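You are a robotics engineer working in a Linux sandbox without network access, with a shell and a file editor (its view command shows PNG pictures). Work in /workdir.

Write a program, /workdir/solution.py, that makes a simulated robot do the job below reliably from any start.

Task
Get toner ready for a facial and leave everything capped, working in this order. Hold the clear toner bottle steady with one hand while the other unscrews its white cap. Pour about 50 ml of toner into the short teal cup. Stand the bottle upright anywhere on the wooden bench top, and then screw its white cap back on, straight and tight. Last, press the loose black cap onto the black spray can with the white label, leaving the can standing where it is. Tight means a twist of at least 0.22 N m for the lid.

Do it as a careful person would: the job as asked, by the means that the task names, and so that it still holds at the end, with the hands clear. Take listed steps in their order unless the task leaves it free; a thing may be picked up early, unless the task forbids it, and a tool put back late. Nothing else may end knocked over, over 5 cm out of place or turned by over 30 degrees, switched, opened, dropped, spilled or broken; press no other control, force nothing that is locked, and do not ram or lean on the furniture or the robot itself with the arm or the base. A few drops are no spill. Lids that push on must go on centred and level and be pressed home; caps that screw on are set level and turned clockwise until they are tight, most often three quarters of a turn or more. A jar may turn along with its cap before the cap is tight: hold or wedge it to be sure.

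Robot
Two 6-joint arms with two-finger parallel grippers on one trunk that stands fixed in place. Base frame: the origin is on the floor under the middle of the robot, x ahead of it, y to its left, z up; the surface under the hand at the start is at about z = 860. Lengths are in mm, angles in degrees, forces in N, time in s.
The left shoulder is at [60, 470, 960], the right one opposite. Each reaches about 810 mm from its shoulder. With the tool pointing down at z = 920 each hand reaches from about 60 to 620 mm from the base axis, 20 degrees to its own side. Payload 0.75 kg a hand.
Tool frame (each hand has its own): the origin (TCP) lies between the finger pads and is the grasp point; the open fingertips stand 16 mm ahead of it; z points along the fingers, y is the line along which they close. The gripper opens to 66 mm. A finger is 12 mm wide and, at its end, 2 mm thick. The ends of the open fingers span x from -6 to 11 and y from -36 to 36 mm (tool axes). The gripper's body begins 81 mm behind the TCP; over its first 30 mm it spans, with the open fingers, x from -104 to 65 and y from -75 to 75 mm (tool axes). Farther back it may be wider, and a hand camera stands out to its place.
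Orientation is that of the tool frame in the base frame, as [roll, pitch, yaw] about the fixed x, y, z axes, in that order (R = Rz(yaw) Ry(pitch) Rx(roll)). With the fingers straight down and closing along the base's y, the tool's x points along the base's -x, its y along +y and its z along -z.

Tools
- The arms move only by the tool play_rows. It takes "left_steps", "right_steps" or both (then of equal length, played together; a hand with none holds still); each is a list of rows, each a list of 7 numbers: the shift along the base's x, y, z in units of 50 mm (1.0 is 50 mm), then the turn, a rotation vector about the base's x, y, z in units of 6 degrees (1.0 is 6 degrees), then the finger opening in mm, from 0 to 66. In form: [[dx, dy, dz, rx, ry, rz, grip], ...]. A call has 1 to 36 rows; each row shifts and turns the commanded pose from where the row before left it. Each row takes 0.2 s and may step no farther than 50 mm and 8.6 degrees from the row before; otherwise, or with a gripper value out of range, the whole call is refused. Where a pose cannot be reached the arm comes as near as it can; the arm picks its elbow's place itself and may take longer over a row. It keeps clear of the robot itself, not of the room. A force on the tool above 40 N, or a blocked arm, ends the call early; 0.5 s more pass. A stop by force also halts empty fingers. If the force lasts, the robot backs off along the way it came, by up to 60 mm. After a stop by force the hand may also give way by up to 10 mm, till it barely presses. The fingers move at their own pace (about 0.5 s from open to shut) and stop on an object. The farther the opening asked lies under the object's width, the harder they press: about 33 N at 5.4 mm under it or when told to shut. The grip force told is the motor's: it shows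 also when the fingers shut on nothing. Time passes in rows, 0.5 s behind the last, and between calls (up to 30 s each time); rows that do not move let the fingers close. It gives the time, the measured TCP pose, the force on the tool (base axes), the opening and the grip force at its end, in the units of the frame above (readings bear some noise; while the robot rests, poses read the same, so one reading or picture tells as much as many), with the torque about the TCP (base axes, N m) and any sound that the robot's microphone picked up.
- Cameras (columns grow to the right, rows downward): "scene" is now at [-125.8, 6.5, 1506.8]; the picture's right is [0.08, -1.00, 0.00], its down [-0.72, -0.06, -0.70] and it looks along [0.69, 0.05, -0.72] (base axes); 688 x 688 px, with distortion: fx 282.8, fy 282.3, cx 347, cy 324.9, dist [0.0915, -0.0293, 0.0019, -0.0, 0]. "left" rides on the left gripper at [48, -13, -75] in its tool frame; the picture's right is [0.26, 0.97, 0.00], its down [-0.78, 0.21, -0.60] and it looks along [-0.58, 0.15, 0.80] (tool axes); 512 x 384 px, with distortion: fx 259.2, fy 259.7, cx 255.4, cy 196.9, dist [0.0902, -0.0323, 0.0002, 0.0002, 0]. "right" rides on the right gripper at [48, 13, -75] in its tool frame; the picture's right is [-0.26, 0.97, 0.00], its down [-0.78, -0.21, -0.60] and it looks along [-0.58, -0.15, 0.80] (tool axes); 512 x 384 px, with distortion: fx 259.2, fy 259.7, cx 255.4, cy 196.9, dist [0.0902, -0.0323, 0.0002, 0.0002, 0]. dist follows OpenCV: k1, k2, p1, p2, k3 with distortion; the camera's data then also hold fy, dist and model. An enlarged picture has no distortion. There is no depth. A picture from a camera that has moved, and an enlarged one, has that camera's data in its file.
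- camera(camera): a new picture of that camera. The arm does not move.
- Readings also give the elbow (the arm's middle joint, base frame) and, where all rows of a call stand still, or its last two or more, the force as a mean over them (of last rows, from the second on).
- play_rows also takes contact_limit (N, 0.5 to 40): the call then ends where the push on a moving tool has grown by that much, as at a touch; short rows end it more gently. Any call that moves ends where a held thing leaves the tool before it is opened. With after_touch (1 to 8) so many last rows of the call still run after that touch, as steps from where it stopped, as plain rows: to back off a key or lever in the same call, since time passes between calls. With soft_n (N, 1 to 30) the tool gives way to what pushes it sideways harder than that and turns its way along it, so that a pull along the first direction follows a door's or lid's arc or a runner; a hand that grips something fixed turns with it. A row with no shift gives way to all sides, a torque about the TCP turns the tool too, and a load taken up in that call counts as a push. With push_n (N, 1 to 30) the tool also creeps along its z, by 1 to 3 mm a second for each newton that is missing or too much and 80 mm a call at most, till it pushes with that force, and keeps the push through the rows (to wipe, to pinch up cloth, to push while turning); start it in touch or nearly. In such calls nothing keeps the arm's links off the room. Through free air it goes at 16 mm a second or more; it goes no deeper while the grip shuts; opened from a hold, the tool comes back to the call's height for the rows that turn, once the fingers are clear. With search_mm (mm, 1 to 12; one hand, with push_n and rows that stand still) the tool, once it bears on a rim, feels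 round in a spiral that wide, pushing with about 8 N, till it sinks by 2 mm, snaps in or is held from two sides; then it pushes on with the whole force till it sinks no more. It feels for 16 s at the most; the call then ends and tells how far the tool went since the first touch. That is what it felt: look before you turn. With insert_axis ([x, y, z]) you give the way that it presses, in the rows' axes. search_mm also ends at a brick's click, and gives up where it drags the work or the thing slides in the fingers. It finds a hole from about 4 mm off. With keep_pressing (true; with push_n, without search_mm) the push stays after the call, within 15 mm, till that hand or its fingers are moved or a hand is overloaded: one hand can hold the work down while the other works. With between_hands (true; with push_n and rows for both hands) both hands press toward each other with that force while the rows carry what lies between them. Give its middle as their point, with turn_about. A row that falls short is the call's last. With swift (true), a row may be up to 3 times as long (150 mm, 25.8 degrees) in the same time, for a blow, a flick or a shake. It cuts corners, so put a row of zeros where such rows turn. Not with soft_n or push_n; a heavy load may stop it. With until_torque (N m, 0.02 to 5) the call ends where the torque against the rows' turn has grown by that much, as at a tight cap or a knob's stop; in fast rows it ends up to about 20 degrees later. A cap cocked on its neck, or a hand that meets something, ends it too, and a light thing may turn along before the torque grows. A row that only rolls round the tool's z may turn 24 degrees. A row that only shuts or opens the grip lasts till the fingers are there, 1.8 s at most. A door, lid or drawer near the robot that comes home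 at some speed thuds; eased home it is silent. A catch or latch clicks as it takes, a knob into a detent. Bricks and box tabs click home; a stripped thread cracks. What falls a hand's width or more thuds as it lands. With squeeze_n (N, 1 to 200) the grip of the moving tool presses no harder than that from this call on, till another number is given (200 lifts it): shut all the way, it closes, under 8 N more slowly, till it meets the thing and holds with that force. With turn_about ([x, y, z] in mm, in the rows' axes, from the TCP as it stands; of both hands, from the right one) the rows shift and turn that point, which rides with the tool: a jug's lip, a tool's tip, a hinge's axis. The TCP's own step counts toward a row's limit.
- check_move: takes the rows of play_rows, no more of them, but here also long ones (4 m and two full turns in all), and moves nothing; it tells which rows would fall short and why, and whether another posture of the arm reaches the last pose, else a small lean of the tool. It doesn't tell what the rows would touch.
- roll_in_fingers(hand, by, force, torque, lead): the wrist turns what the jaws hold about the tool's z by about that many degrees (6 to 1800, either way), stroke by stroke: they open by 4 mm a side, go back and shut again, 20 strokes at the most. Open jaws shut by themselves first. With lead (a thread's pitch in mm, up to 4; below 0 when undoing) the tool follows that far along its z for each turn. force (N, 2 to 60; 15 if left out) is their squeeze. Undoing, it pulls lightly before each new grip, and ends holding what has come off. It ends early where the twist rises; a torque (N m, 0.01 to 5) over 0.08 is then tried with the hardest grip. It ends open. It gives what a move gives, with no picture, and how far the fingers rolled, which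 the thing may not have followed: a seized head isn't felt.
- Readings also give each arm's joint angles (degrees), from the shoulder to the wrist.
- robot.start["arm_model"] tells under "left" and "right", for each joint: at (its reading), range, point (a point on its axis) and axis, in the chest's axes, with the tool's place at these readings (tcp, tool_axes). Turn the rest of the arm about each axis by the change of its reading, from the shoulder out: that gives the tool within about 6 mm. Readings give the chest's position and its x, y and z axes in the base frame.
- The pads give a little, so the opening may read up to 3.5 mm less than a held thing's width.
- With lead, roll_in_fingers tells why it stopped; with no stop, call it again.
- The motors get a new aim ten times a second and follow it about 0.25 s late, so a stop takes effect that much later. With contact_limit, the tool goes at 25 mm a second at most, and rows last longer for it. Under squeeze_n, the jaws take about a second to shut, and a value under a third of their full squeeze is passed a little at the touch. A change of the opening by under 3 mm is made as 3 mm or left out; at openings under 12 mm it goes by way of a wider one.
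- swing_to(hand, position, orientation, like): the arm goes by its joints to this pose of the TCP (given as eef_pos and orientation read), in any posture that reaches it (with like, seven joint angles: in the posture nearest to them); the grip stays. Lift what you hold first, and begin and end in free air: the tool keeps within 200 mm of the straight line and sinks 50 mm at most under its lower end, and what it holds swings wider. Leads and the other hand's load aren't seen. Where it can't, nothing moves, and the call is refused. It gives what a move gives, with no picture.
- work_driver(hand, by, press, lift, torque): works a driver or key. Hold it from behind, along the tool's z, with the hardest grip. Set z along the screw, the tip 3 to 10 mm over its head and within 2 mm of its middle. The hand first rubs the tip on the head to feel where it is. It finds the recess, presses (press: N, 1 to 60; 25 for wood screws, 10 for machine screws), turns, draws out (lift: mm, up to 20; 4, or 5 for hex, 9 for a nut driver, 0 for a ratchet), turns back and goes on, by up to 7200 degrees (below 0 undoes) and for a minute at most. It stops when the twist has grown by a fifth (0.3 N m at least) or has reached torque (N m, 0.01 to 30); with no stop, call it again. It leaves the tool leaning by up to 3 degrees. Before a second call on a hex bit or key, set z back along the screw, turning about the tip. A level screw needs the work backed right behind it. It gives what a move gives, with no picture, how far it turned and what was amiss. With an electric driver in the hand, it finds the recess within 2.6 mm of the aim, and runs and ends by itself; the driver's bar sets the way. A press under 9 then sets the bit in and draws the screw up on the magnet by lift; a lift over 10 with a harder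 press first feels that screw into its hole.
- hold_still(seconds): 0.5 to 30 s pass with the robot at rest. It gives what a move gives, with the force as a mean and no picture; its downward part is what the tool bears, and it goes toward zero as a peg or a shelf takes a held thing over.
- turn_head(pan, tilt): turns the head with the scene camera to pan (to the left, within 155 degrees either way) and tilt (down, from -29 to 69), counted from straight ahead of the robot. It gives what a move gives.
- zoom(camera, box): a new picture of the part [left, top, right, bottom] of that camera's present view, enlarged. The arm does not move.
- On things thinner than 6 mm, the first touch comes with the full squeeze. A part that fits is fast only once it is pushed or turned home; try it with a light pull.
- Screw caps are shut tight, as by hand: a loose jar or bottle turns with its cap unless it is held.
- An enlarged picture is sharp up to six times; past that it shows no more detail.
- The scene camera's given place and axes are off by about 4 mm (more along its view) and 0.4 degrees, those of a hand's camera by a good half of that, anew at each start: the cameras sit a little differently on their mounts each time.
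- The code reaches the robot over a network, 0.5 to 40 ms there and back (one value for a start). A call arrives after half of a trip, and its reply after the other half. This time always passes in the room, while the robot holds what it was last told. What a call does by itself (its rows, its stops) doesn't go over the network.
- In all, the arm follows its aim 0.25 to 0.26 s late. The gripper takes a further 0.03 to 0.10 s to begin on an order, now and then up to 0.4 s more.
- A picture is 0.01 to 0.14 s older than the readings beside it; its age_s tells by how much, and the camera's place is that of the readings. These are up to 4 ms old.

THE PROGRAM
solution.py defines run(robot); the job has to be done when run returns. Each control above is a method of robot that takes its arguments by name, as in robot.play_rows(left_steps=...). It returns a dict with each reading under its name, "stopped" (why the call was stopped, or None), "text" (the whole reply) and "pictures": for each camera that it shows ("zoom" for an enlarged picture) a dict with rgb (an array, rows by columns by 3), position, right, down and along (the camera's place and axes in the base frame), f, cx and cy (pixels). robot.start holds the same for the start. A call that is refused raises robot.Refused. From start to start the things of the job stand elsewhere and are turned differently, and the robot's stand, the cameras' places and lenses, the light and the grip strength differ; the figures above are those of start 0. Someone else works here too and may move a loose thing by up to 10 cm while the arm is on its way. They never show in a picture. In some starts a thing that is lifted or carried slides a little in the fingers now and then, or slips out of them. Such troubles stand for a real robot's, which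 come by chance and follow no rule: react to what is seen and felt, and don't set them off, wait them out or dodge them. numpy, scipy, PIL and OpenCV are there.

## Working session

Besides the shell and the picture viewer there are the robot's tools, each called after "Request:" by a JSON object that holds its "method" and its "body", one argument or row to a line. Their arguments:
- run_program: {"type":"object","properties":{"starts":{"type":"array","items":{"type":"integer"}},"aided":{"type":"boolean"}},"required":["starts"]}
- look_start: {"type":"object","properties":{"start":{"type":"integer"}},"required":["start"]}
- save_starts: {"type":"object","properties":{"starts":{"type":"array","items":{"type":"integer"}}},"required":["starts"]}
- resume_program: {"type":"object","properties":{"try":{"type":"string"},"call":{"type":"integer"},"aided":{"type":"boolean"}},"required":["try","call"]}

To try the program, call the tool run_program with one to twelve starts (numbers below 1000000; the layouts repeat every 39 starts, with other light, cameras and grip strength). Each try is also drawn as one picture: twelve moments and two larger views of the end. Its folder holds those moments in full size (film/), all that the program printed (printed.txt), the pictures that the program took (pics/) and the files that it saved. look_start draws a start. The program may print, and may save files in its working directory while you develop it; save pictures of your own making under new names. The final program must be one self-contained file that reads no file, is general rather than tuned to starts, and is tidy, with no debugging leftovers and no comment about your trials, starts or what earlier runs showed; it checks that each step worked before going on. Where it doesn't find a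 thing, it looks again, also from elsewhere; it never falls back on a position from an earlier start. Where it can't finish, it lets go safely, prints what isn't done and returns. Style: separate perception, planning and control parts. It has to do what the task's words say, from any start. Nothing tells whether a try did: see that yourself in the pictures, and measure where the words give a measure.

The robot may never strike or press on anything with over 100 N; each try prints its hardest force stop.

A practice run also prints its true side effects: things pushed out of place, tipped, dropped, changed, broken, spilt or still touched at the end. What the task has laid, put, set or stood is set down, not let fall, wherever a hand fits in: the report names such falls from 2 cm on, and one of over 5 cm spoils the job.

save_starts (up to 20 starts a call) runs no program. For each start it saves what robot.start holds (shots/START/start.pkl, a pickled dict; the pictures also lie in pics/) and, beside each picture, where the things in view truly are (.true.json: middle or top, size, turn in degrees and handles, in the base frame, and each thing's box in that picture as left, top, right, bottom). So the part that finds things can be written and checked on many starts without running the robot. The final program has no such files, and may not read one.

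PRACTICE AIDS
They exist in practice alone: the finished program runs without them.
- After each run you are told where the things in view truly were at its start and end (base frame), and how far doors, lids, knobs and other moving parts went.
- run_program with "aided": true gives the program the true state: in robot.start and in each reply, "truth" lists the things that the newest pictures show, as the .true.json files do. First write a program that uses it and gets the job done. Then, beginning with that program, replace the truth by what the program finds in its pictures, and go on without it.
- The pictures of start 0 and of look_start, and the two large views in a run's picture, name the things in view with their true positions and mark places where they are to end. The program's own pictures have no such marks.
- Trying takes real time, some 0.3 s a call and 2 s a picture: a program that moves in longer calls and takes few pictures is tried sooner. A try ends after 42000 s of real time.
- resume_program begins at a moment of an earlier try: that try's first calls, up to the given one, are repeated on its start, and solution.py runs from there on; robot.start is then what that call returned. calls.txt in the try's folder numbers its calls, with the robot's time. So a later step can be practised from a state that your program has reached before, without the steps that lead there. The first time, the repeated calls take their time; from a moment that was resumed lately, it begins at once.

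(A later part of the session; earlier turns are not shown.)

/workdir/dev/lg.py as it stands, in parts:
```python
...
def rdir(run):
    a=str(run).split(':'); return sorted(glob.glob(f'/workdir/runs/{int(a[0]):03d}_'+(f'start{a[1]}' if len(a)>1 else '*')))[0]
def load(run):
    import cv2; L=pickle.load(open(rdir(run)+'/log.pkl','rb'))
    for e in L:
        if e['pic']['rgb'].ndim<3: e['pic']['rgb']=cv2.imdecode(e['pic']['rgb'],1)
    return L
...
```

```bash
cd /workdir/dev; cat src/d_world.py src/z_dbg.py; cat e23.py; ls /workdir /workdir/tries 2>/dev/null | head -60
```

```text
# ======================================================================================
# Perception: what is where
# ======================================================================================

# A held thing: its shape, and its pose in the tool's frame.
Load = namedtuple("Load", "shape grip")


def box_skin(box):
    lines = [np.linspace(low, high, 2 + int((high - low) / 19)) for low, high in box]
    points = np.stack(np.meshgrid(*lines), -1).reshape(-1, 3)
    return points[np.isclose(points[..., None], box).any((1, 2))]


class Body:
    """The room that an arm takes up at given joints."""

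    # Finger rail, motor, bracket and camera, in the tool's frame.
    BOXES = np.array([(-28, 28, -76, 76, -98, -72), (-38, 32, -27, 27, -140, -75), (-112, -35, -25, 25, -140, -95),
                      (30, 65, -25, 25, -92, -70)], float).reshape(-1, 3, 2)
    SKIN = np.concatenate([box_skin(box) for box in BOXES])

    def __init__(self, arm, q, width, load=None):
        self.tool, self.width, self.load = arm.true_pose(q), width, load
        _, elbow, wrist = arm.chain(q + arm.error[:6])
        self.links = [(arm.shoulder, elbow, 45.0), (elbow, wrist, 40.0), (wrist, self.tool.apply([0, 0, -150]), 38.0)]

    @staticmethod
    def finger_size(back):
        """Half the breadth, and the thickness, of a finger this far behind its tip."""
        return 8.5 + 0.3 * back, 3.0 + 0.34 * back

    def balls(self):
        """Middles and radii of balls that cover hand and arm, without the fingers."""
        middles = [self.tool.apply(self.SKIN)] + [np.linspace(a, b, 9) for a, b, _ in self.links]
        return np.concatenate(middles), np.r_[np.zeros(len(self.SKIN)), np.repeat([r for _, _, r in self.links], 9)]

    @classmethod
    def tips(cls, width, load):
        """Points on the fingers and on what they hold, in the tool's frame."""
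        back, across, outer, side = (a.ravel() for a in np.meshgrid([0, 15, 32, 50, 70], [-1, 0, 1], [0, 1], [-1, 1]))
        breadth, thickness = cls.finger_size(back)
        fingers = np.c_[2 + across * breadth, side * (width / 2 + outer * thickness), 16 - back]
        return np.r_[fingers, load.grip.apply(load.shape.skin)] if load else fingers

    def distance(self, points, ignored=()):
        local = self.tool.inverse().apply(points)
        back, aside = 16 - local[..., 2], np.abs(local[..., 1]) - self.width / 2
        breadth, thickness = self.finger_size(np.clip(back, 0, 88))
        parts = [box_distance(np.stack([np.abs(local[..., 0] - 2) - breadth, np.maximum(-aside, aside - thickness),
                                        np.maximum(-back, back - 88)], -1))]
        parts += [box_distance(np.maximum(box[:, 0] - local, local - box[:, 1])) for box in self.BOXES]
        for a, b, radius in self.links:
            along = np.clip((points - a) @ (b - a) / ((b - a) @ (b - a)), 0, 1)
            parts.append(np.linalg.norm(points - a - along[..., None] * (b - a), axis=-1) - radius)
        if self.load and self.load.shape not in ignored:
            parts.append(self.load.shape.distance(self.load.grip.inverse().apply(local)))
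        return np.min(parts, 0)


class World:
    """What is known of the things on the bench and in the hands."""

    def __init__(self, rig):
        self.rig = rig
        self.places = {}
        self.loads = dict.fromkeys(HANDS)
        self.clutter = None

    def body(self, hand):
        return Body(self.rig.arms[hand], self.rig.joints(hand), self.rig.width(hand), self.loads[hand])

    def held_pose(self, hand):
        return self.rig.pose(hand) @ self.loads[hand].grip

    def distance(self, points, ignored=()):
        """How far points are from the known things on the bench."""
        return np.min([np.full(points.shape[:-1], 1e3)] + [shape.distance(place.inverse().apply(points))
                                                          for shape, place in self.places.items() if shape not in ignored], 0)

    def hider(self, ignored=(), bodies=None):
        """A test for points that lie inside the arms or the known things."""
        bodies = [self.body(hand) for hand in HANDS] if bodies is None else bodies
        return lambda points: np.min([self.distance(points, ignored)] + [body.distance(points, ignored) for body in bodies], 0) < 1


def visible_share(shape, pose, view, hidden):
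    points = pose.apply(shape.outline(pose.inverse().apply(view.pose.p))[0])[::3]
    return np.mean(view.inside(view.project(points), 6) & ~hidden(sight_lines(points, view.pose.p)).any(1))


class Eyes:
    """Takes pictures, without moving the arms, and keeps the world up to date."""

    TILES = [(x, y) for x in (340, 560) for y in (-260, 0, 260, 480)]
    SLIDE = (2.5, 0.7, 6, 1, 5)  # a held thing hardly shifts or tips toward a finger

    def __init__(self, rig, world):
        self.rig, self.world = rig, world

    def tiles(self):
        return [self.rig.zoom("scene", on_bench(tile), 150) for tile in self.TILES]

    def close_up(self, camera, shape, pose):
        return self.rig.zoom(camera, pose.apply([0, 0, shape.height / 2]), np.hypot(shape.height / 2, shape.radius) + 14)

    def shows(self, shape):
        """Whether a thing's last place is in plain view of the scene camera."""
        return visible_share(shape, self.world.places[shape], self.rig.lens("scene"), self.world.hider((shape,))) > 0.45

    def look(self, shape, guess):
        """The pose of a thing that stands near a guess, by the first camera that shows it; None if none does."""
        hidden = self.world.hider((shape,))
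        for camera in ("scene", *HANDS):
            if visible_share(shape, guess, self.rig.lens(camera), hidden) > 0.3:
                view = self.close_up(camera, shape, guess)
                fit = best_fit(shape, guess, in_depth(view, guess), [EdgeFinder(view, hidden)], reaches=(8, 4, 2, 1))
                if fit.support > 0.68 and fit.share > 0.25:
                    return fit.pose
        return None

    def look_at_part(self, shape, guess, wholes, spread=(6, 6, 0.5, 0.7, 0.7)):
        """The pose of a part that sits on one of the `wholes`, or None if the scene camera doesn't show it there."""
        view, hidden = self.close_up("scene", shape, guess), self.world.hider((shape, *wholes))
        fit = fit_shape(shape, guess, [EdgeFinder(view, hidden)], spread, reaches=(8, 4, 2, 1))
        return fit.pose if fit.support > 0.6 and fit.share > 0.25 else None

    def search(self, shape, views, centres, radius=145):
        """The likeliest pose of a shape in these views, or None."""
        hidden = self.world.hider((shape,))
        fits = [search_shape(shape, view, centre, radius, hidden) for view, centre in zip(views, centres)]
        fits = [fit for fit in fits if fit and self.world.distance(fit.pose.apply([0, 0, shape.height / 2]), (shape,)) > 8]
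        return max(fits, key=lambda fit: fit.support * min(fit.share, 0.7)).pose if fits else None

    def search_around(self, shape, point):
        return self.search(shape, [self.rig.zoom("scene", on_bench(point, shape.height / 2), 190)], [point])

    def doubtful(self, skipped):
        """The things on the bench that are in plain view of the scene camera, but not where they were."""
        places = {shape: place for shape, place in self.world.places.items() if shape not in skipped and self.shows(shape)}
        if not places:
            return []
        middles = np.array([place.apply([0, 0, shape.height / 2]) for shape, place in places.items()])
        centre = (middles.min(0) + middles.max(0)) / 2
        view = self.rig.zoom("scene", centre, np.linalg.norm(middles - centre, axis=1).max() + 90)
        fits = {shape: fit_shape(shape, place, [EdgeFinder(view, self.world.hider((shape,)))], FIXED, reaches=(4, 2, 1.5))
                for shape, place in places.items()}
        return [shape for shape, fit in fits.items() if fit.support < 0.6 or fit.pose.gap_to(places[shape])[0] > 5]

    def check_grip(self, hand, cameras=("scene",), spread=SLIDE, slides=(-10, -20)):
        """Measures anew how the held thing sits in the fingers; tells whether it was seen."""
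        shape, grip = self.world.loads[hand]
        tool, hidden = self.rig.pose(hand), self.world.hider((shape,))
        finders = [EdgeFinder(self.close_up(camera, shape, tool @ grip), hidden) for camera in cameras
                   if visible_share(shape, tool @ grip, self.rig.lens(camera), hidden) > 0.2]
        fit = best_fit(shape, grip, [slide * grip.axis for slide in slides if abs(slide) < shape.height / 3], finders,
                       spread=spread, reaches=(10, 5, 2.5, 1.5, 1), carriers=[tool] * len(finders))
        if fit.support > 0.5:
            self.world.loads[hand] = Load(shape, fit.pose)
        return fit.support > 0.5

    def volume(self, camera, cup):
        """Millilitres in the cup (0 if no liquid shows) and its pose in this view; None if it has gone."""
        view = self.close_up(camera, CUP, cup)
        fit = fit_shape(CUP, cup, [EdgeFinder(view, self.world.hider((CUP,)))], (8, 8, 3, 0.3, 0.3))
        if fit.support < 0.5:
            return None
        level, contrast = read_level(view, fit.pose)
        return cup_volume(level) if contrast > 0.38 else 0.0, fit.pose




import pickle, os, time, traceback
np.set_printoptions(suppress=True,linewidth=200,precision=1)
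LOG=[]; STACK=[]; OUT=open('dbg.txt','w'); J=[None]
def say(*a): print(' '*len(STACK),*a,file=OUT,flush=True)
TN={BOTTLE:'toner bottle',OPEN_BOTTLE:'toner bottle',LID:'lid',CUP:'mixing cup',CAN:'deodorant can',CAPPED_CAN:'deodorant can',CAP:'deodorant can cap',SEATED_CAP:'deodorant can cap',COLLAR:'toner bottle'}
class Spy:
    def __init__(s,robot):
        s._r=robot; s.start=robot.start; s.Refused=robot.Refused; s.n=0; s.truth={}
    def __getattr__(s,name):
        f=getattr(s._r,name)
        def g(**kw):
            s.n+=1; r=f(**kw); rig=J[0].rig
            for t in r.get('truth') or []: s.truth[t['name']]=t
            if name in('camera','zoom'):
                pic=dict(list(r['pictures'].values())[0]); v=rig._view(kw['camera'],pic); W=J[0].world
                pic['rgb']=cv2.imencode('.jpg',pic['rgb'],[1,97,cv2.IMWRITE_JPEG_SAMPLING_FACTOR,cv2.IMWRITE_JPEG_SAMPLING_FACTOR_444])[1]
                LOG.append(dict(tag=f'{s.n}:'+'/'.join(STACK[-3:]),cam=kw['camera']+('_zoom' if name=='zoom' else ''),pic=pic,pose=tuple(v.pose),truth=r.get('truth'),t=rig.reading['t'],
                    tool={h:tuple(rig.pose(h)) for h in HANDS},q={h:rig.joints(h) for h in HANDS},w={h:rig.width(h) for h in HANDS},places={k.name:tuple(p) for k,p in W.places.items()},
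                    loads={h:l and (l.shape.name,tuple(l.grip)) for h,l in W.loads.items()}))
            extra=[l for l in r['text'].split('\n') if not l.startswith(('left_','right_','chest','head','t:','stops so far')) and 'joints allow' not in l and ('heard' in l or name not in('camera','zoom'))]
            if extra or r['stopped']: say('!',s.n,name,r['stopped'],str(extra)[:200])
            return r
        return g
def brief(x):
    if isinstance(x,Shape): return x.name
    if isinstance(x,Approach): return f'{x.hand} q{x.joints.round()} {x.tool.p-860*UP} az{x.tool.azimuth:.0f}'
    if isinstance(x,Pour): return f'pour az{x.azimuth:.0f} side{x.side} h{np.round(x.heights).astype(int).tolist()} q{x.joints.round()}'
    if isinstance(x,Pose): return str(x.p-860*UP)
    if isinstance(x,(float,np.floating)): return '%.2f'%x
    if isinstance(x,np.ndarray): return str(x)
    if isinstance(x,(list,tuple)) and len(x)<5: return '('+','.join(brief(y) for y in x)+')'
    if isinstance(x,(str,int,bool,type(None),np.bool_)): return str(x)
    return '.'
def tpose(shape):
    t=J[0].rig.robot.truth.get(TN.get(shape)); 
    return t and (np.array(t.get('centre') or t.get('top'))-860*UP)
def trace(cls,name,enter=True,post=None,quiet=False):
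    f=getattr(cls,name)
    def g(self,*a,**k):
        rig=J[0].rig; head=f"{name}({','.join(brief(x) for x in a)})"
        if enter: say(f"[{rig.robot.n} L{len(LOG)} t{rig.reading['t']:.0f}]",head)
        STACK.append(name); t=time.process_time()
        try: r=f(self,*a,**k)
        except Exception as e:
            STACK.pop(); say('EXC',name,repr(e)[:150]); raise
        STACK.pop(); t=time.process_time()-t; p=post(self,r,*a,**k) if post else ''
        if (not enter or post) and not (quiet and not r): say('' if enter else f'L{len(LOG)}',head if not enter else name,'->',brief(r),p,'cpu%.0f'%t if t>2 else '')
        return r
    g.__name__=name; setattr(cls,name,g)
def state(h):
    rig=J[0].rig; return f"{h} {rig.pose(h).p-860*UP} F{rig.force(h)} w{rig.width(h)} ff{rig.reading[h+'_finger_force']}"
def heldvs(h):
    W=J[0].world; l=W.loads[h]
    if not l: return ''
    P=W.held_pose(h); c={LID:9,CAP:24.5}.get(l.shape,69); t=tpose(l.shape)
    return f'grip{l.grip.p} tilt{angle_between(P.axis,UP):.1f} mid{P.apply([0,0,c])-860*UP} true{t}'
for n in 'survey uncap pour recap cap_can steady_bottle unscrew seat_lid tighten take set_down let_go find find_by_hand release lift run_toner place_cap press_cap aim_pour start_lid'.split(): trace(Job,n)
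trace(Job,'close',False,lambda s,r,h,sh:state(h))
trace(Job,'lid_comes_off',False,lambda s,r:state('right')+' '+state('left'))
trace(Job,'lid_height',False,lambda s,r:state('right'))
trace(Rig,'lean',False,lambda s,r,h,n:state(h))
trace(Job,'tighten',False)
trace(Eyes,'look_at_part',False,lambda s,r,sh,*a,**k:f'true{tpose(sh)}')
trace(Job,'measure',False,lambda s,r,p:f"t{s.rig.reading['t']} tilt{angle_between(s.world.held_pose('left').axis,UP):.1f}")
trace(Rig,'twist',False,lambda s,r,h:f'q6 {s.joints(h)[5]}')
trace(Eyes,'look',False,lambda s,r,sh,*a,**k:f'true{tpose(sh)}')
trace(Eyes,'search',False)
_rl=read_level
def read_level(v,c):
    r=_rl(v,c); say('level %.1f contrast %.2f'%r); return r
trace(Eyes,'doubtful',False,quiet=True)
trace(Eyes,'check_grip',False,lambda s,r,h,*a,**k:heldvs(h))
for n in 'take steadying work_spot put_aside lid_azimuth pour watch take_cap cap_over_can pressing'.split(): trace(Planner,n,False)
def run(robot):
    job=J[0]=Job(Spy(robot))
    try: job.do()
    except Exception: traceback.print_exc(file=OUT); print('CRASH',traceback.format_exc()[-300:])
    finally:
        rig=job.rig; C=rig.calibration; say('end',rig.robot.n,rig.reading['t'],[round(C.misfit(t,C.scene_error,rig.arms[t.hand].error).std(),1).item() for t in C.ties])
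        for k in('toner bottle','lid','mixing cup','deodorant can','deodorant can cap'): say({a:b for a,b in rig.robot.truth.get(k,{}).items() if a not in('size','box')})
        pickle.dump(LOG,open('log.pkl','wb')); pickle.dump(dict(start=robot.start,err={h:rig.arms[h].error for h in HANDS},scene=C.scene_error,solid=job.world.clutter and np.packbits(job.world.clutter.solid),front=job.world.clutter and job.world.clutter.front),open('cal.pkl','wb'))
_run=run
def _do(self):
    self.survey(); ok=self.attempt(self.cap_can); print('capped',ok)
    if ok:
        say('AGAIN'); self.rig.sounds=''; self.attempt(self.press_cap,1); self.cap_sits_on_can()
Job.do=_do
/workdir:
dev
pics
runs
shots
solution.py
start0
```

```bash
cd /workdir/dev; ls ../runs | tail -30; cat lv.py lg.py; python3 lv.py 32:7 0 200 | cut -c1-190 | head -70
```

```text
027_start36
027_start4
027_start5
027_start7
028_start0
029_start0
030_start1
030_start10
030_start11
030_start12
030_start2
030_start3
030_start4
030_start5
030_start6
030_start7
030_start8
030_start9
031_start4
031_start8
032_start12
032_start14
032_start15
032_start17
032_start18
032_start2
032_start4
032_start6
032_start7
032_start9
"""python3 lv.py RUN:START FROMCALL TOCALL [regex to drop] -> compact trace"""
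import sys,re
from lg import rdir
n=0; out=[]; drop=re.compile(sys.argv[4] if len(sys.argv)>4 else '^$')
for l in open(rdir(sys.argv[1])+'/dbg.txt'):
    l=l.strip(); m=re.match(r'\[(\d+) L',l) or re.match(r'! (\d+)',l)
    if m: n=int(m[1])
    if not int(sys.argv[2])<=n<=int(sys.argv[3]) or re.search(r"None \['stops so far[^,]*, [^,]*N'\]$",l) or drop.search(l): continue
    l=re.sub(r'look\(([^,]*),.*?\) ->',r'look(\1) ->',l); l=re.sub(r'pour az.*?\]\)','..)',l); l=re.sub(r' +',' ',l).replace('[ ','[').replace('. ',' ')
    m=re.search(r'(twist|measure)\(.*-> (\S+) \S+ (\S+)',l)
    if m: out[-1]+=f' {m[2]}@{m[3]}'
    elif l.startswith('level'): out[-1]+=' c'+l.split()[-1]
    else: out.append(l[:150])
print('\n'.join(out[:70]))
import sys,pickle,glob
from PIL import Image, ImageDraw
def rdir(run):
    a=str(run).split(':'); return sorted(glob.glob(f'/workdir/runs/{int(a[0]):03d}_'+(f'start{a[1]}' if len(a)>1 else '*')))[0]
def load(run):
    import cv2; L=pickle.load(open(rdir(run)+'/log.pkl','rb'))
    for e in L:
        if e['pic']['rgb'].ndim<3: e['pic']['rgb']=cv2.imdecode(e['pic']['rgb'],1)
    return L
def montage(ims,labels,cols,size=None,out='/workdir/dev/v.png'):
    ims=[Image.fromarray(i).convert('RGB') for i in ims]
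    if size: ims=[im.resize((size,int(im.height*size/im.width)),Image.LANCZOS) for im in ims]
    w=max(i.width for i in ims); rows=[ims[k:k+cols] for k in range(0,len(ims),cols)]
    W=Image.new('RGB',(w*min(cols,len(ims)),sum(max(i.height for i in r) for r in rows))); y=0;k=0
    for r in rows:
        for j,im in enumerate(r):
            ImageDraw.Draw(im).text((3,3),str(labels[k]),fill=(255,0,0)); W.paste(im,(j*w,y)); k+=1
        y+=max(i.height for i in r)
    W.save(out)
if __name__=='__main__':
    L=load(sys.argv[1])
    if len(sys.argv)==2:
        print(' '.join(f"{i}:{e['cam']}:{e['tag']}" for i,e in enumerate(L)))
    else:
        idx=[int(x) for x in sys.argv[4:]]
        montage([L[i]['pic']['rgb'] for i in idx],[f"{i} {L[i]['tag']}" for i in idx],int(sys.argv[2]),int(sys.argv[3]) or None)
[0 L0 t0] survey()
L26 search(toner bottle,.,.) -> [291.8 36.8 0 ] cpu2
L27 look(toner bottle) -> [291.8 36.8 0 ] true[291 43 69.]
L27 search(teal cup,.,.) -> [406.3 392.2 -0 ]
L28 look(teal cup) -> [406.2 392 -0 ] true[402 399 35.]
L28 search(spray can,.,.) -> [508.5 10.2 -0 ]
L29 look(spray can) -> [508.7 10.3 -0 ] true[513 18 61.]
L29 search(black cap,.,.) -> [376.4 -154.5 -0 ]
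L30 look(black cap) -> [376.4 -154.4 -0 ] true[380 -150 24.]
[70 L30 t87] cap_can()
[70 L30 t87] let_go()
[70 L30 t87] place_cap()
L32 look(spray can) -> [508.6 10.3 -0 ] true[513 18 61.]
L34 look(black cap) -> [376.4 -154.4 -0 ] true[380 -150 24.]
L34 take_cap() -> right q[63 -1 126 -59 38 89.] [376.4 -154.4 34 ] az15
[74 L34 t87] take(black cap,.)
L36 look(black cap) -> [376.4 -154.4 -0 ] true[380 -150 24.]
L36 take_cap() -> right q[63 -1 126 -59 38 89.] [376.4 -154.4 34 ] az15
L38 look(black cap) -> [375.8 -154.9 -0 ] true[380 -150 24.]
L38 close(right,black cap) -> None right [375.5 -154.9 33.3] F[-3.1 -1.8 -0.6] w42.2 ff33.1
[85 L38 t107] lift(right)
L38 check_grip(right,(scene)) -> False grip[23.2 -0 23.8] tilt0.3 mid[375.4 -154.5 52.9] true[379 -148 54.]
L40 look(spray can) -> [508.6 10.3 -0 ] true[513 18 61.]
L40 cap_over_can(right) -> right q[47 34 55 1 47 -4.] [508.5 10 124.8] az47
L42 look(spray can) -> [508.9 10.1 -0 ] true[513 18 61.]
L43 check_grip(right,(scene,right)) -> True grip[22.3 -3 28.8] tilt1.1 mid[513.4 10.9 165.4] true[509 17 167.]
[100 L43 t124] release(right,58)
[102 L43 t127] let_go()
L44 look(capped can) -> [500.8 9.9 -0 ] true[514 18 61.]
L45 look_at_part(seated cap,[500.8 9.9 91.5],(capped can),.) -> [500.1 8.2 91.2] true[507 16 115.]
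[107 L45 t134] press_cap()
L47 look(capped can) -> [501 9.8 -0 ] true[514 18 61.]
L47 pressing() -> left q[45 29 60 0 51 2.] [497 13.9 155.6] az-46
L49 look(capped can) -> [510.3 10.4 -0 ] true[514 18 61.]
L49 pressing() -> left q[45 27 65 0 43 2.] [505.3 15.4 155.1] az-46
L51 look(capped can) -> [510.3 10.3 -0 ] true[514 18 61.]
L51 lean(left,2.50) -> None left [506.2 14.8 154.7] F[-1.4 0.2 7 ] w0.0 ff24.9
L51 lean(left,2.50) -> None left [506.5 15.1 154.5] F[-9.2 8 1.6] w0.0 ff24.7
L51 lean(left,2.50) -> None left [506.8 15.5 154.3] F[2.8 -2.9 12.5] w0.0 ff25.2
L51 lean(left,2.50) -> None left [507 15.6 154 ] F[1.7 -4.7 13.8] w0.0 ff24.9
L51 lean(left,2.50) -> None left [506.9 15.6 153.9] F[1 1.7 13 ] w0.0 ff24.7
L51 lean(left,2.50) -> None left [507.1 15.6 153.9] F[7 -8.1 20.9] w0.0 ff24.7
L51 lean(left,2.50) -> None left [506.9 15.5 153.5] F[-2.7 2 16.9] w0.0 ff25.0
L51 lean(left,2.50) -> None left [506.8 15.5 153.6] F[2.9 -2.1 23.1] w0.0 ff24.9
L51 lean(left,2.50) -> None left [506.6 15.4 153.6] F[0 0.7 23.6] w0.0 ff24.9
L51 lean(left,2.50) -> None left [506.5 15.4 153.6] F[-9.1 8 20.8] w0.0 ff24.8
L51 lean(left,2.50) -> None left [506.5 15.5 153.5] F[-0.9 1.9 26.8] w0.0 ff24.9
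L51 lean(left,2.50) -> None left [506.5 15.4 153.5] F[-1.3 0.9 30.2] w0.0 ff24.9
L51 lean(left,2.50) -> None left [506.5 15.4 153.4] F[3.8 -5.1 34.9] w0.0 ff24.2
! 132 play_rows stopped in row 2 (left hand): the force on the tool passed its limit at 40 N (the readings are from after the stop); the commanded pos
EXC lean Stopped('the left arm stopped: stopped in row 2 (left hand): the force on the tool passed its limit at 40 N (the readings are from after the 
EXC press_cap Stopped('the left arm stopped: stopped in row 2 (left hand): the force on the tool passed its limit at 40 N (the readings are from after
EXC cap_can Stopped('the left arm stopped: stopped in row 2 (left hand): the force on the tool passed its limit at 40 N (the readings are from after t
[133 L51 t161] let_go()
[137 L51 t170] cap_can()
[137 L51 t170] let_go()
L52 look(capped can) -> [500.7 10.1 -0 ] true[514 18 61.]
L53 look_at_part(seated cap,[500.7 10.1 91.5],(capped can),.) -> [499.9 9.2 91.2] true[506 17 114.]
[139 L53 t170] press_cap()
L55 look(capped can) -> [500.8 10 -0 ] true[514 18 61.]
L55 pressing() -> left q[45 29 60 0 51 2.] [496.9 14.1 155.6] az-46
L57 look(capped can) -> [510.3 10.3 -0 ] true[514 18 61.]
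L57 pressing() -> left q[45 27 65 0 43 2.] [505.4 15.4 155.1] az-46
L59 look(capped can) -> [510.4 10.4 -0 ] true[514 18 61.]
L59 lean(left,2.50) -> None left [504.5 14.4 154.6] F[-5.8 5.3 0.6] w0.0 ff23.4
L59 lean(left,2.50) -> None left [504.5 14.5 154.5] F[-4.9 3.2 2.2] w0.0 ff23.5
L59 lean(left,2.50) -> None left [505.5 14.8 154.6] F[0.7 -0.2 7 ] w0.0 ff23.2
L59 lean(left,2.50) -> None left [505.7 14.8 154.5] F[5.3 -3.7 12.2] w0.0 ff23.6
L59 lean(left,2.50) -> None left [505.6 14.8 154.5] F[2.5 -2.1 13.3] w0.0 ff23.5
L59 lean(left,2.50) -> None left [505.3 14.8 154.5] F[-4.1 3.5 12.5] w0.0 ff23.6
```

```bash
cd /workdir/dev; python3 lg.py 32:7 3 400 42 43 44 45 48 50; cp v.png v1.png; cat ../runs/032_start7/printed.txt | head -30; ls ../runs/032_start7 ../runs/032_start7/film
```

```text
cap_can: the left arm stopped: stopped in row 2 (left hand): the force on the tool passed its limit at 40 N (the readings are from after the stop); the commanded pose is now the measured one
cap_can: the left arm stopped: stopped in row 2 (left hand): the force on the tool passed its limit at 40 N (the readings are from after the stop); the commanded pose is now the measured one
cap_can: the left arm stopped: stopped in row 2 (left hand): the force on the tool passed its limit at 40 N (the readings are from after the stop); the commanded pose is now the measured one
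cap_can: the left arm stopped: stopped in row 2 (left hand): the force on the tool passed its limit at 40 N (the readings are from after the stop); the commanded pose is now the measured one
capped False
../runs/032_start7:
cal.pkl
calls.txt
dbg.txt
film
film.png
log.pkl
pics
printed.txt
solution.py

../runs/032_start7/film:
00_0s.png
01_19s.png
02_41s.png
03_60s.png
04_77s.png
05_100s.png
06_124s.png
07_149s.png
08_176s.png
09_207s.png
10_246s.png
11_275s.png
```

View /workdir/dev/v1.png

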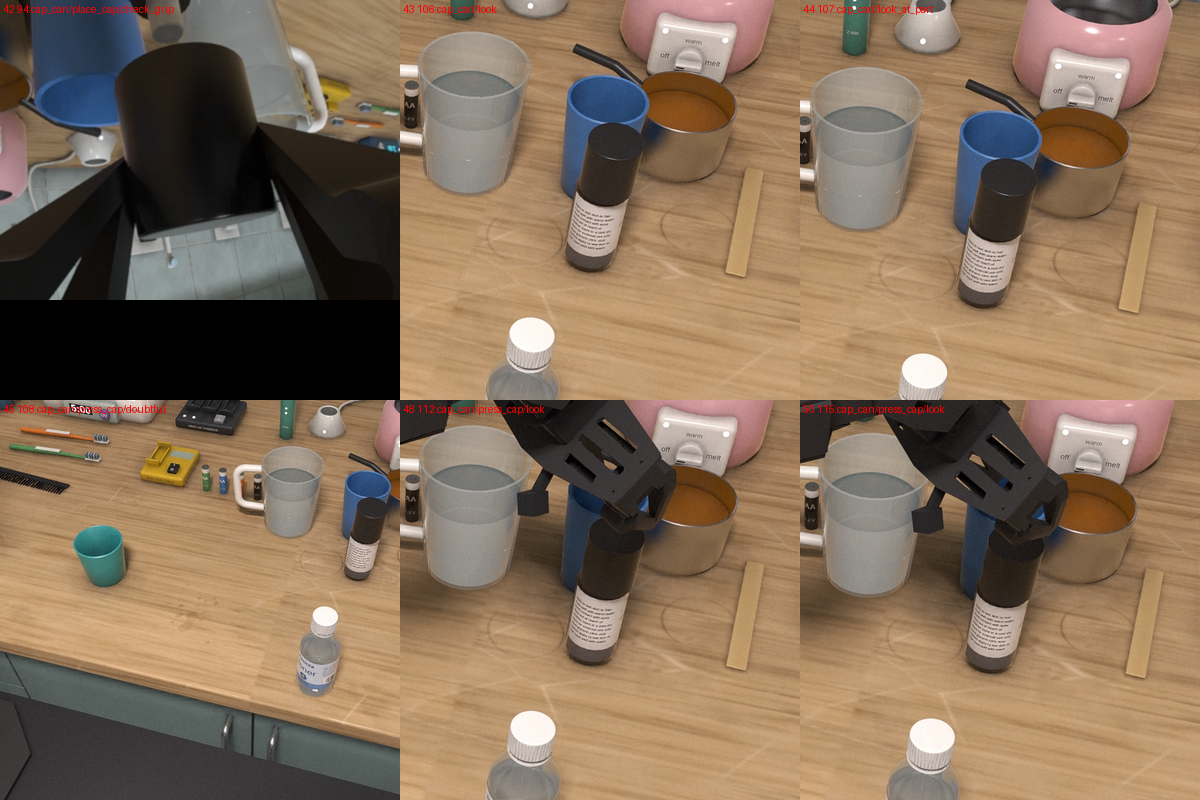

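```bash
cd /workdir/dev; cat src/c_shapes.py | sed -n 1,201p
```

```text
# ======================================================================================
# Perception: the things of the job as turned shapes, fitted to their outlines in pictures
# ======================================================================================

# How the inner side of an edge differs from the outer one, as weights on log red, green and blue.
PALE, DARK, TEAL, COOL = (-0.3, 0, 1.3), (-0.6, -0.4, 0), (-1.0, 0.5, 0.5), (-1.5, 0, 1.5)

# Log colours of surfaces, counted from that of the bench.
WHITE, CLEAR, GREEN_BLUE = (-0.16, -0.26, 0.28), (-0.19, -0.26, -0.05), (-0.79, -0.21, -0.4)
GLOSSY_BLACK, MATT_BLACK = (-0.17, -0.28, -1.1), (-0.07, -0.15, -1.1)

Band = namedtuple("Band", "low high colour")
Side = namedtuple("Side", "low high look")
Ring = namedtuple("Ring", "radius height facing look")


class Shape:
    """A turned shape: its profile (height, radius), its bands of colour and the edges that it shows.

    A Side is the silhouette between two heights. A Ring is a circular edge whose outer side lies
    `facing` (1: beyond a top face, -1: below a bottom face, 0: outward from a flat ring).
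    """

    def __init__(self, name, profile, bands, edges):
        self.name = name
        self.heights, self.radii = np.array(profile, float).T
        self.height, self.radius = self.heights[-1], self.radii.max()
        self.bands, self.edges = bands, edges
        self.skin = self.wall(np.linspace(0, self.height, 2 + int(self.height / 12)), np.arange(0, 360, 30))

    def radius_at(self, z):
        return np.interp(z, self.heights, self.radii)

    def wall(self, heights, bearings):
        z, angle = (a.ravel() for a in np.meshgrid(heights, np.radians(bearings)))
        return np.c_[self.radius_at(z) * np.cos(angle), self.radius_at(z) * np.sin(angle), z]

    def distance(self, points):
        """Roughly how far points (in the shape's frame) lie outside it."""
        z = points[..., 2]
        return box_distance(np.stack([np.hypot(points[..., 0], points[..., 1]) - self.radius_at(z),
                                      np.maximum(-z, z - self.height)], -1))

    def outline(self, eye):
        """Edge points seen from `eye` (all in the shape's frame), their tangents, outward ways and looks."""
        bearing, distance = np.arctan2(eye[1], eye[0]), np.hypot(eye[0], eye[1]) + 1e-6
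        rows = []
        for edge in self.edges:
            if isinstance(edge, Side):
                z = np.tile(np.arange(edge.low, edge.high + 0.1, 1.5), 2)
                r = self.radius_at(z)
                slope = self.radius_at(z + 0.5) - self.radius_at(z - 0.5)
                cosine = (r + slope * (eye[2] - z)) / distance
                angle = bearing + np.arccos(np.clip(cosine, -1, 1)) * np.repeat([1, -1], len(z) // 2)
                radial = np.c_[np.cos(angle), np.sin(angle), 0 * z]
                tangent, outward, keep = radial * slope[:, None] + UP, radial - slope[:, None] * UP, np.abs(cosine) < 0.95
            else:
                angle = np.linspace(0, 2 * np.pi, int(max(16, 3.5 * edge.radius)), endpoint=False)
                r, z = np.full_like(angle, edge.radius), np.full_like(angle, edge.height)
                radial = np.c_[np.cos(angle), np.sin(angle), 0 * z]
                wall_seen = distance * np.cos(angle - bearing) > edge.radius
                face_seen = (eye[2] - edge.height) * edge.facing > 0
                keep = (wall_seen != face_seen) | (edge.facing == 0)
                tangent, outward = np.cross(UP, radial), radial + edge.facing * UP
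            points = radial * r[:, None] + z[:, None] * UP
            rows.append(np.c_[points, tangent, outward, np.tile(edge.look, (len(z), 1))][keep])
        rows = np.concatenate(rows)
        rows = rows[self.distance(sight_lines(rows[:, :3], eye)).min(1) > -0.7]
        return rows[:, :3], rows[:, 3:6], rows[:, 6:9], rows[:, 9:]


def sight_lines(points, eye):
    """Points along the way from each point toward the eye."""
    way = eye - points
    length = np.linalg.norm(way, axis=-1, keepdims=True)
    return points[:, None] + (way / length * np.minimum(length - 25, 450))[:, None] * np.linspace(0.075, 1, 56)[:, None] ** 2


BOTTLE_BODY = [(0, 22.0), (3, 25.0), (88, 25.0), (95, 23.6), (104, 19.5), (113, 14.5), (118, 12.7)]
BOTTLE_BANDS = [Band(4, 14, CLEAR), Band(35, 65, WHITE), Band(88, 110, CLEAR)]
BOTTLE_EDGES = [Side(6, 78, COOL), Ring(22.7, 0.5, -1, COOL)]
COLLAR_SEAT, LID_SEAT, MOUTH = 119.3, 123.0, 138.0
COLLAR_EDGES = [Ring(14.9, COLLAR_SEAT + 2, 1, PALE), Ring(14.9, COLLAR_SEAT, -1, PALE)]

BOTTLE = Shape("toner bottle", BOTTLE_BODY + [(LID_SEAT - 0.1, 12.7), (LID_SEAT, 14.9), (141, 14.9)],
               BOTTLE_BANDS + [Band(126, 140, WHITE)], BOTTLE_EDGES + [Side(125, 139, PALE), Ring(14.9, 141, 1, PALE)])
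OPEN_BOTTLE = Shape("open bottle", BOTTLE_BODY + [(121, 11.0), (MOUTH, 11.0)], BOTTLE_BANDS, BOTTLE_EDGES + COLLAR_EDGES)
COLLAR = Shape("bottle's collar", [(0, 14.9), (2, 14.9)], [], [Ring(14.9, 2, 1, PALE), Ring(14.9, 0, -1, PALE)])
LID = Shape("white cap", [(0, 14.9), (18, 14.9)], [Band(3, 17, WHITE)],
            [Side(2, 16, PALE), Ring(14.9, 18, 1, PALE), Ring(14.9, 0, -1, PALE)])
CAN = Shape("spray can", [(0, 19.5), (2, 21.9), (83, 21.9), (90, 19.8), (98, 15.5), (104, 11.2), (108, 10.5),
                          (108.1, 5.6), (122, 5.6)],
            [Band(25, 70, WHITE), Band(86, 102, GLOSSY_BLACK), Band(112, 121, WHITE)],
            [Side(82, 102, DARK), Side(20, 78, COOL), Side(3, 12, DARK), Side(110, 120.5, PALE),
             Ring(5.6, 122, 1, PALE), Ring(20.0, 0.3, -1, DARK)])
CAP = Shape("black cap", [(0, 21.6), (48.8, 21.6)], [Band(4, 22, MATT_BLACK), Band(28, 48, MATT_BLACK)],
            [Side(2, 47, DARK), Ring(21.6, 48.8, 1, DARK), Ring(21.6, 0.2, -1, DARK)])
SEATED_CAP = Shape("seated cap", [(0, 21.6), (48.8, 21.6)], [], [Side(8, 47, DARK), Ring(21.6, 48.8, 1, DARK)])
CAPPED_CAN = Shape("capped can", [(0, 19.5), (2, 21.9), (83, 21.9), (90, 21.6), (139.5, 21.6)],
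                   [Band(25, 70, WHITE), Band(94, 138, MATT_BLACK)],
                   [Side(92, 137, DARK), Side(20, 78, COOL), Side(3, 12, DARK), Ring(21.6, 139.5, 1, DARK), Ring(20.0, 0.3, -1, DARK)])
CUP = Shape("teal cup", [(0, 29.4), (69.3, 35.8)], [Band(6, 30, GREEN_BLUE), Band(40, 66, GREEN_BLUE)],
            [Side(3, 67, TEAL), Ring(35.8, 69.3, 1, TEAL), Ring(29.4, 0, -1, TEAL)])

CUP_FLOOR = 4.5

# support: the part of the visible outline that has an edge; share: the part of the outline that is visible
Fit = namedtuple("Fit", "pose support share")


class EdgeFinder:
    """Looks for a shape's edges in one view. `hidden` tells which points in space are inside other things."""

    def __init__(self, view, hidden=None):
        self.view, self.hidden = view, hidden
        self.log = np.log(blur(view.rgb.astype(np.float32), 1.0) + 12)

    def search(self, shape, pose, reach):
        """Edge points (shape's frame), picture normals, pixels found, weights, and pixels per mm."""
        view = self.view
        points, tangents, outward, looks = shape.outline(pose.inverse().apply(view.pose.p))
        world = pose.apply(points)
        pixels = view.project(world)
        scale = view.focal[0] / np.linalg.norm(world - view.pose.p, axis=1)
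        keep = view.inside(pixels, 6)
        if self.hidden is not None:
            keep &= ~self.hidden(sight_lines(world, view.pose.p)).any(1)
        if not keep.any():
            return None
        points, tangents, outward, looks, world, pixels, scale = (
            a[keep] for a in (points, tangents, outward, looks, world, pixels, scale))
        along = unit(view.project(world + 0.1 * tangents @ pose.R.T) - pixels)
        normals = along[:, ::-1] * [1, -1]
        normals *= np.sign(((view.project(world + 0.1 * outward @ pose.R.T) - pixels) * normals).sum(1))[:, None]
        count = int(np.ceil(max(reach * np.median(scale), 2.5) * 2))
        offsets = np.arange(-count - 3, count + 4) / 2
        strip = 0
        for aside in (-1.5, 0, 1.5):
            grid = (pixels[:, None] + aside * along[:, None] + offsets[:, None] * normals[:, None]).astype(np.float32)
            strip = strip + cv2.remap(self.log, grid[..., 0], grid[..., 1], cv2.INTER_LINEAR, borderMode=cv2.BORDER_REPLICATE)
        signal = np.einsum("nkc,nc->nk", strip / 3, looks)
        contrast = signal[:, :-6] - signal[:, 6:]
        offsets = offsets[3:-3]
        best = np.argmax(contrast * (1 - 0.4 * (offsets / offsets[-1]) ** 2), axis=1)
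        peak = contrast[np.arange(len(best)), best]
        near = (np.abs(offsets - offsets[best, None]) <= 2) * np.maximum(contrast - 0.6 * peak[:, None], 0) + 1e-9
        found = pixels + normals * ((near * offsets).sum(1) / near.sum(1))[:, None]
        return points, normals, found, np.clip((peak - 0.05) / 0.12, 0, 1), scale


STANDING = (30, 30, 1e-3, 1e-3, 1e-3)
FIXED = (0.8, 0.8, 1e-3, 1e-3, 1e-3)
LOOSE = (15, 15, 15, 8, 8)


def fit_shape(shape, guess, finders, spread=STANDING, reaches=(6, 3, 1.5, 1), carriers=None):
    """The pose near `guess` at which the shape's edges fit the pictures.

    `spread` is how far shift and tilt may be from the guess. With `carriers` (a tool pose for each
    picture) the shape rides in the hand, and the poses are in the tool's frame.
    """
    spread, pivot = np.array(spread, float), np.array([0, 0, shape.height / 2])
    carriers = carriers or [Pose(np.zeros(3), np.eye(3))] * len(finders)

    def placed(x):
        return guess @ Pose(np.zeros(3), np.eye(3)).turned(turn([x[3], x[4], 0]), pivot).shifted(x[:3])

    def misfit(x):
        return np.concatenate([((finder.view.project((carrier @ placed(x)).apply(points)) - found) * normals).sum(1) / scale
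                               for finder, carrier, (points, normals, found, _, scale) in edges])

    x = np.zeros(5)
    for reach in reaches:
        edges = [(finder, carrier, finder.search(shape, carrier @ placed(x), reach)) for finder, carrier in zip(finders, carriers)]
        edges = [edge for edge in edges if edge[2] is not None]
        if not edges:
            return Fit(guess, 0.0, 0.0)
        strength = np.concatenate([edge[2][3] for edge in edges])
        noise = np.concatenate([0.6 + 1.5 / edge[2][4] for edge in edges])
        for width in (reach, reach / 2, reach / 3):
            weight = np.sqrt(strength / (1 + (misfit(x) / (width * noise)) ** 2) ** 2) / noise
            x = least_squares(lambda x: np.r_[misfit(x) * weight, x / spread], x, x_scale=spread, max_nfev=3).x
    whole = sum(len(shape.outline((carrier @ placed(x)).inverse().apply(finder.view.pose.p))[0]) for finder, carrier, _ in edges)
    return Fit(placed(x), np.mean(strength * (np.abs(misfit(x)) < noise)), len(strength) / whole)


def best_fit(shape, guess, shifts, finders, **options):
    """Like fit_shape, but a poor fit is also tried from the guess moved by each of these shifts."""
    best = fit_shape(shape, guess, finders, **options)
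    for shift in shifts:
        if best.support < 0.9:
            fit = fit_shape(shape, guess.shifted(shift), finders, **options)
            best = fit if fit.support > best.support + 0.04 else best
    return best


def in_depth(view, pose):
    """Shifts over the bench toward a camera and away from it, which a picture hardly tells apart."""
    return np.outer([-11, 11], unit((pose.p - view.pose.p) * [1, 1, 0]))
```

```bash
cd /workdir/dev; cat > t41.py <<'E'
import sys,glob,pickle,numpy as np
from lg import rdir
np.set_printoptions(suppress=True,linewidth=200,precision=1)
for r in sys.argv[1:]:
    L=pickle.load(open(rdir(r)+'/log.pkl','rb')); print(r); last=None; n=0
    for i,e in enumerate(L):
        T={t['name']:t for t in e['truth'] or []}
        if 'cap_can' in e['tag'] or 'place_cap' in e['tag'] or 'press_cap' in e['tag'] or 'cap' in e['tag'].split('/')[-2:][0]:
            if 'deodorant can' in T and 'deodorant can cap' in T:
                a,b=T['deodorant can'],T['deodorant can cap']
                pa,pb=np.array(a.get('centre') or a.get('top')),np.array(b.get('centre') or b.get('top'))
                s=(tuple(pa),tuple(pb))
                if s!=last and np.linalg.norm((pa-pb)[:2])<30 and n<4:
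                    n+=1; print('  ',i,e['tag'][:40],pa,pb-pa,{k:v for k,v in b.items() if k not in('name','centre','box')})
                last=s
E
python3 t41.py 32:2 32:4 32:6 32:7 32:9 32:12 32:14 32:15 32:17 32:18 2>&1 | cut -c1-200
```

```text
32:2
   40 89:cap_can/place_cap/doubtful [367. -35. 921.] [  0.   1. 109.] {'size': [44.0, 44.0, 49.0], 'yaw': -80.0, 'tilt': 1, 'foot_top_z': [1005.0, 1055.0]}
   41 90:cap_can/place_cap/look [367. -35. 921.] [ -1.   1. 107.] {'size': [44.0, 44.0, 49.0], 'yaw': -80.0, 'tilt': 0, 'foot_top_z': [1004.0, 1053.0]}
   48 105:cap_can/press_cap/doubtful [367. -35. 921.] [ 0.  0. 55.] {'size': [44.0, 44.0, 49.0], 'yaw': -80.0, 'tilt': 0, 'foot_top_z': [952.0, 1001.0]}
   54 125:press_cap/doubtful [367. -35. 921.] [ 0.  0. 54.] {'size': [44.0, 44.0, 49.0], 'yaw': -80.0, 'tilt': 0, 'foot_top_z': [950.0, 999.0]}
32:4
   40 96:cap_can/place_cap/doubtful [364.  12. 921.] [  1.  -1. 103.] {'size': [44.0, 44.0, 49.0], 'yaw': -57.0, 'tilt': 0, 'foot_top_z': [1000.0, 1049.0]}
   48 115:cap_can/press_cap/doubtful [364.  12. 921.] [ 0.  0. 55.] {'size': [44.0, 44.0, 49.0], 'yaw': -60.0, 'tilt': 0, 'foot_top_z': [952.0, 1001.0]}
   54 134:press_cap/doubtful [364.  12. 921.] [ 0.  0. 54.] {'size': [44.0, 44.0, 49.0], 'yaw': -60.0, 'tilt': 0, 'foot_top_z': [950.0, 999.0]}
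32:6
   39 89:cap_can/place_cap/doubtful [504.  82. 921.] [  0.   0. 108.] {'size': [44.0, 44.0, 49.0], 'yaw': -74.0, 'tilt': 0, 'foot_top_z': [1004.0, 1054.0]}
   66 125:cap_can/place_cap/find_by_hand [504.  82. 921.] [ 2. -5. 53.] {'size': [44.0, 44.0, 49.0], 'yaw': -61.0, 'tilt': 0, 'foot_top_z': [950.0, 999.0]}
32:7
   40 92:cap_can/place_cap/doubtful [513.  18. 921.] [ -4.  -1. 108.] {'size': [44.0, 44.0, 49.0], 'yaw': -58.0, 'tilt': 1, 'foot_top_z': [1004.0, 1054.0]}
   41 93:cap_can/place_cap/look [513.  18. 921.] [ -4.  -1. 107.] {'size': [44.0, 44.0, 49.0], 'yaw': -58.0, 'tilt': 1, 'foot_top_z': [1003.0, 1053.0]}
   42 94:cap_can/place_cap/check_grip [513.  18. 921.] [ -4.  -1. 106.] {'size': [44.0, 44.0, 49.0], 'yaw': -58.0, 'tilt': 1, 'foot_top_z': [1002.0, 1052.0]}
   47 111:cap_can/press_cap/doubtful [514.  18. 921.] [-7. -2. 54.] {'size': [44.0, 44.0, 49.0], 'yaw': -58.0, 'tilt': 2, 'foot_top_z': [949.0, 1000.0]}
32:9
   41 94:cap_can/place_cap/doubtful [ 361. -169.  921.] [  0.  -1. 111.] {'size': [44.0, 44.0, 49.0], 'yaw': 154.0, 'tilt': 3, 'foot_top_z': [1006.0, 1058.0]}
   45 111:cap_can/look [ 357. -168.  921.] [ 0.  0. 55.] {'size': [44.0, 44.0, 49.0], 'yaw': 150.0, 'tilt': 0, 'foot_top_z': [952.0, 1001.0]}
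   51 136:cap_can/doubtful [ 357. -168.  921.] [ 0.  0. 54.] {'size': [44.0, 44.0, 49.0], 'yaw': 150.0, 'tilt': 0, 'foot_top_z': [950.0, 999.0]}
32:12
   39 97:cap_can/place_cap/doubtful [432. 161. 921.] [ -1.  -1. 109.] {'size': [44.0, 44.0, 49.0], 'yaw': -71.0, 'tilt': 0, 'foot_top_z': [1005.0, 1054.0]}
   40 98:cap_can/place_cap/look [432. 161. 921.] [ -1.  -1. 108.] {'size': [44.0, 44.0, 49.0], 'yaw': -71.0, 'tilt': 0, 'foot_top_z': [1005.0, 1054.0]}
   47 113:cap_can/press_cap/doubtful [432. 161. 921.] [-7. -2. 54.] {'size': [44.0, 44.0, 49.0], 'yaw': -63.0, 'tilt': 5, 'foot_top_z': [948.0, 1001.0]}
   53 149:cap_can/press_cap/doubtful [432. 161. 921.] [-8. -2. 54.] {'size': [44.0, 44.0, 49.0], 'yaw': -63.0, 'tilt': 5, 'foot_top_z': [948.0, 1001.0]}
32:14
   41 93:cap_can/place_cap/doubtful [561.  27. 921.] [ -2.   1. 110.] {'size': [44.0, 44.0, 49.0], 'yaw': -100.0, 'tilt': 1, 'foot_top_z': [1006.0, 1056.0]}
   49 113:cap_can/press_cap/doubtful [561.  27. 921.] [-2. -2. 55.] {'size': [44.0, 44.0, 49.0], 'yaw': -100.0, 'tilt': 0, 'foot_top_z': [952.0, 1001.0]}
   55 143:cap_can/press_cap/doubtful [561.  27. 921.] [-2. -2. 53.] {'size': [44.0, 44.0, 49.0], 'yaw': -100.0, 'tilt': 0, 'foot_top_z': [950.0, 999.0]}
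32:15
   40 95:cap_can/place_cap/doubtful [573.  31. 921.] [  0.  -1. 113.] {'size': [44.0, 44.0, 49.0], 'yaw': -71.0, 'tilt': 1, 'foot_top_z': [1009.0, 1059.0]}
32:17
   41 95:cap_can/place_cap/doubtful [385.   8. 921.] [ -4.  -1. 105.] {'size': [44.0, 44.0, 49.0], 'yaw': -83.0, 'tilt': 0, 'foot_top_z': [1001.0, 1050.0]}
   42 96:cap_can/place_cap/look [385.   8. 921.] [ -4.  -1. 104.] {'size': [44.0, 44.0, 49.0], 'yaw': -83.0, 'tilt': 0, 'foot_top_z': [1000.0, 1050.0]}
   48 115:cap_can/press_cap/doubtful [385.   8. 921.] [-3.  1. 55.] {'size': [44.0, 44.0, 49.0], 'yaw': -83.0, 'tilt': 0, 'foot_top_z': [952.0, 1001.0]}
   54 148:cap_can/press_cap/doubtful [385.   8. 921.] [-3.  1. 53.] {'size': [44.0, 44.0, 49.0], 'yaw': -84.0, 'tilt': 0, 'foot_top_z': [950.0, 999.0]}
32:18
   40 89:cap_can/place_cap/doubtful [370.  20. 921.] [  0.   3. 107.] {'size': [44.0, 44.0, 49.0], 'yaw': -72.0, 'tilt': 0, 'foot_top_z': [1004.0, 1053.0]}
   48 113:cap_can/press_cap/doubtful [370.  20. 921.] [-2. -1. 55.] {'size': [44.0, 44.0, 49.0], 'yaw': -73.0, 'tilt': 0, 'foot_top_z': [952.0, 1001.0]}
   54 144:cap_can/press_cap/doubtful [370.  20. 921.] [-4. -1. 53.] {'size': [44.0, 44.0, 49.0], 'yaw': -73.0, 'tilt': 0, 'foot_top_z': [950.0, 999.0]}
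   60 188:cap_can/press_cap/doubtful [370.  21. 921.] [-7. -2. 53.] {'size': [44.0, 44.0, 49.0], 'yaw': -73.0, 'tilt': 8, 'foot_top_z': [947.0, 1002.0]}
```

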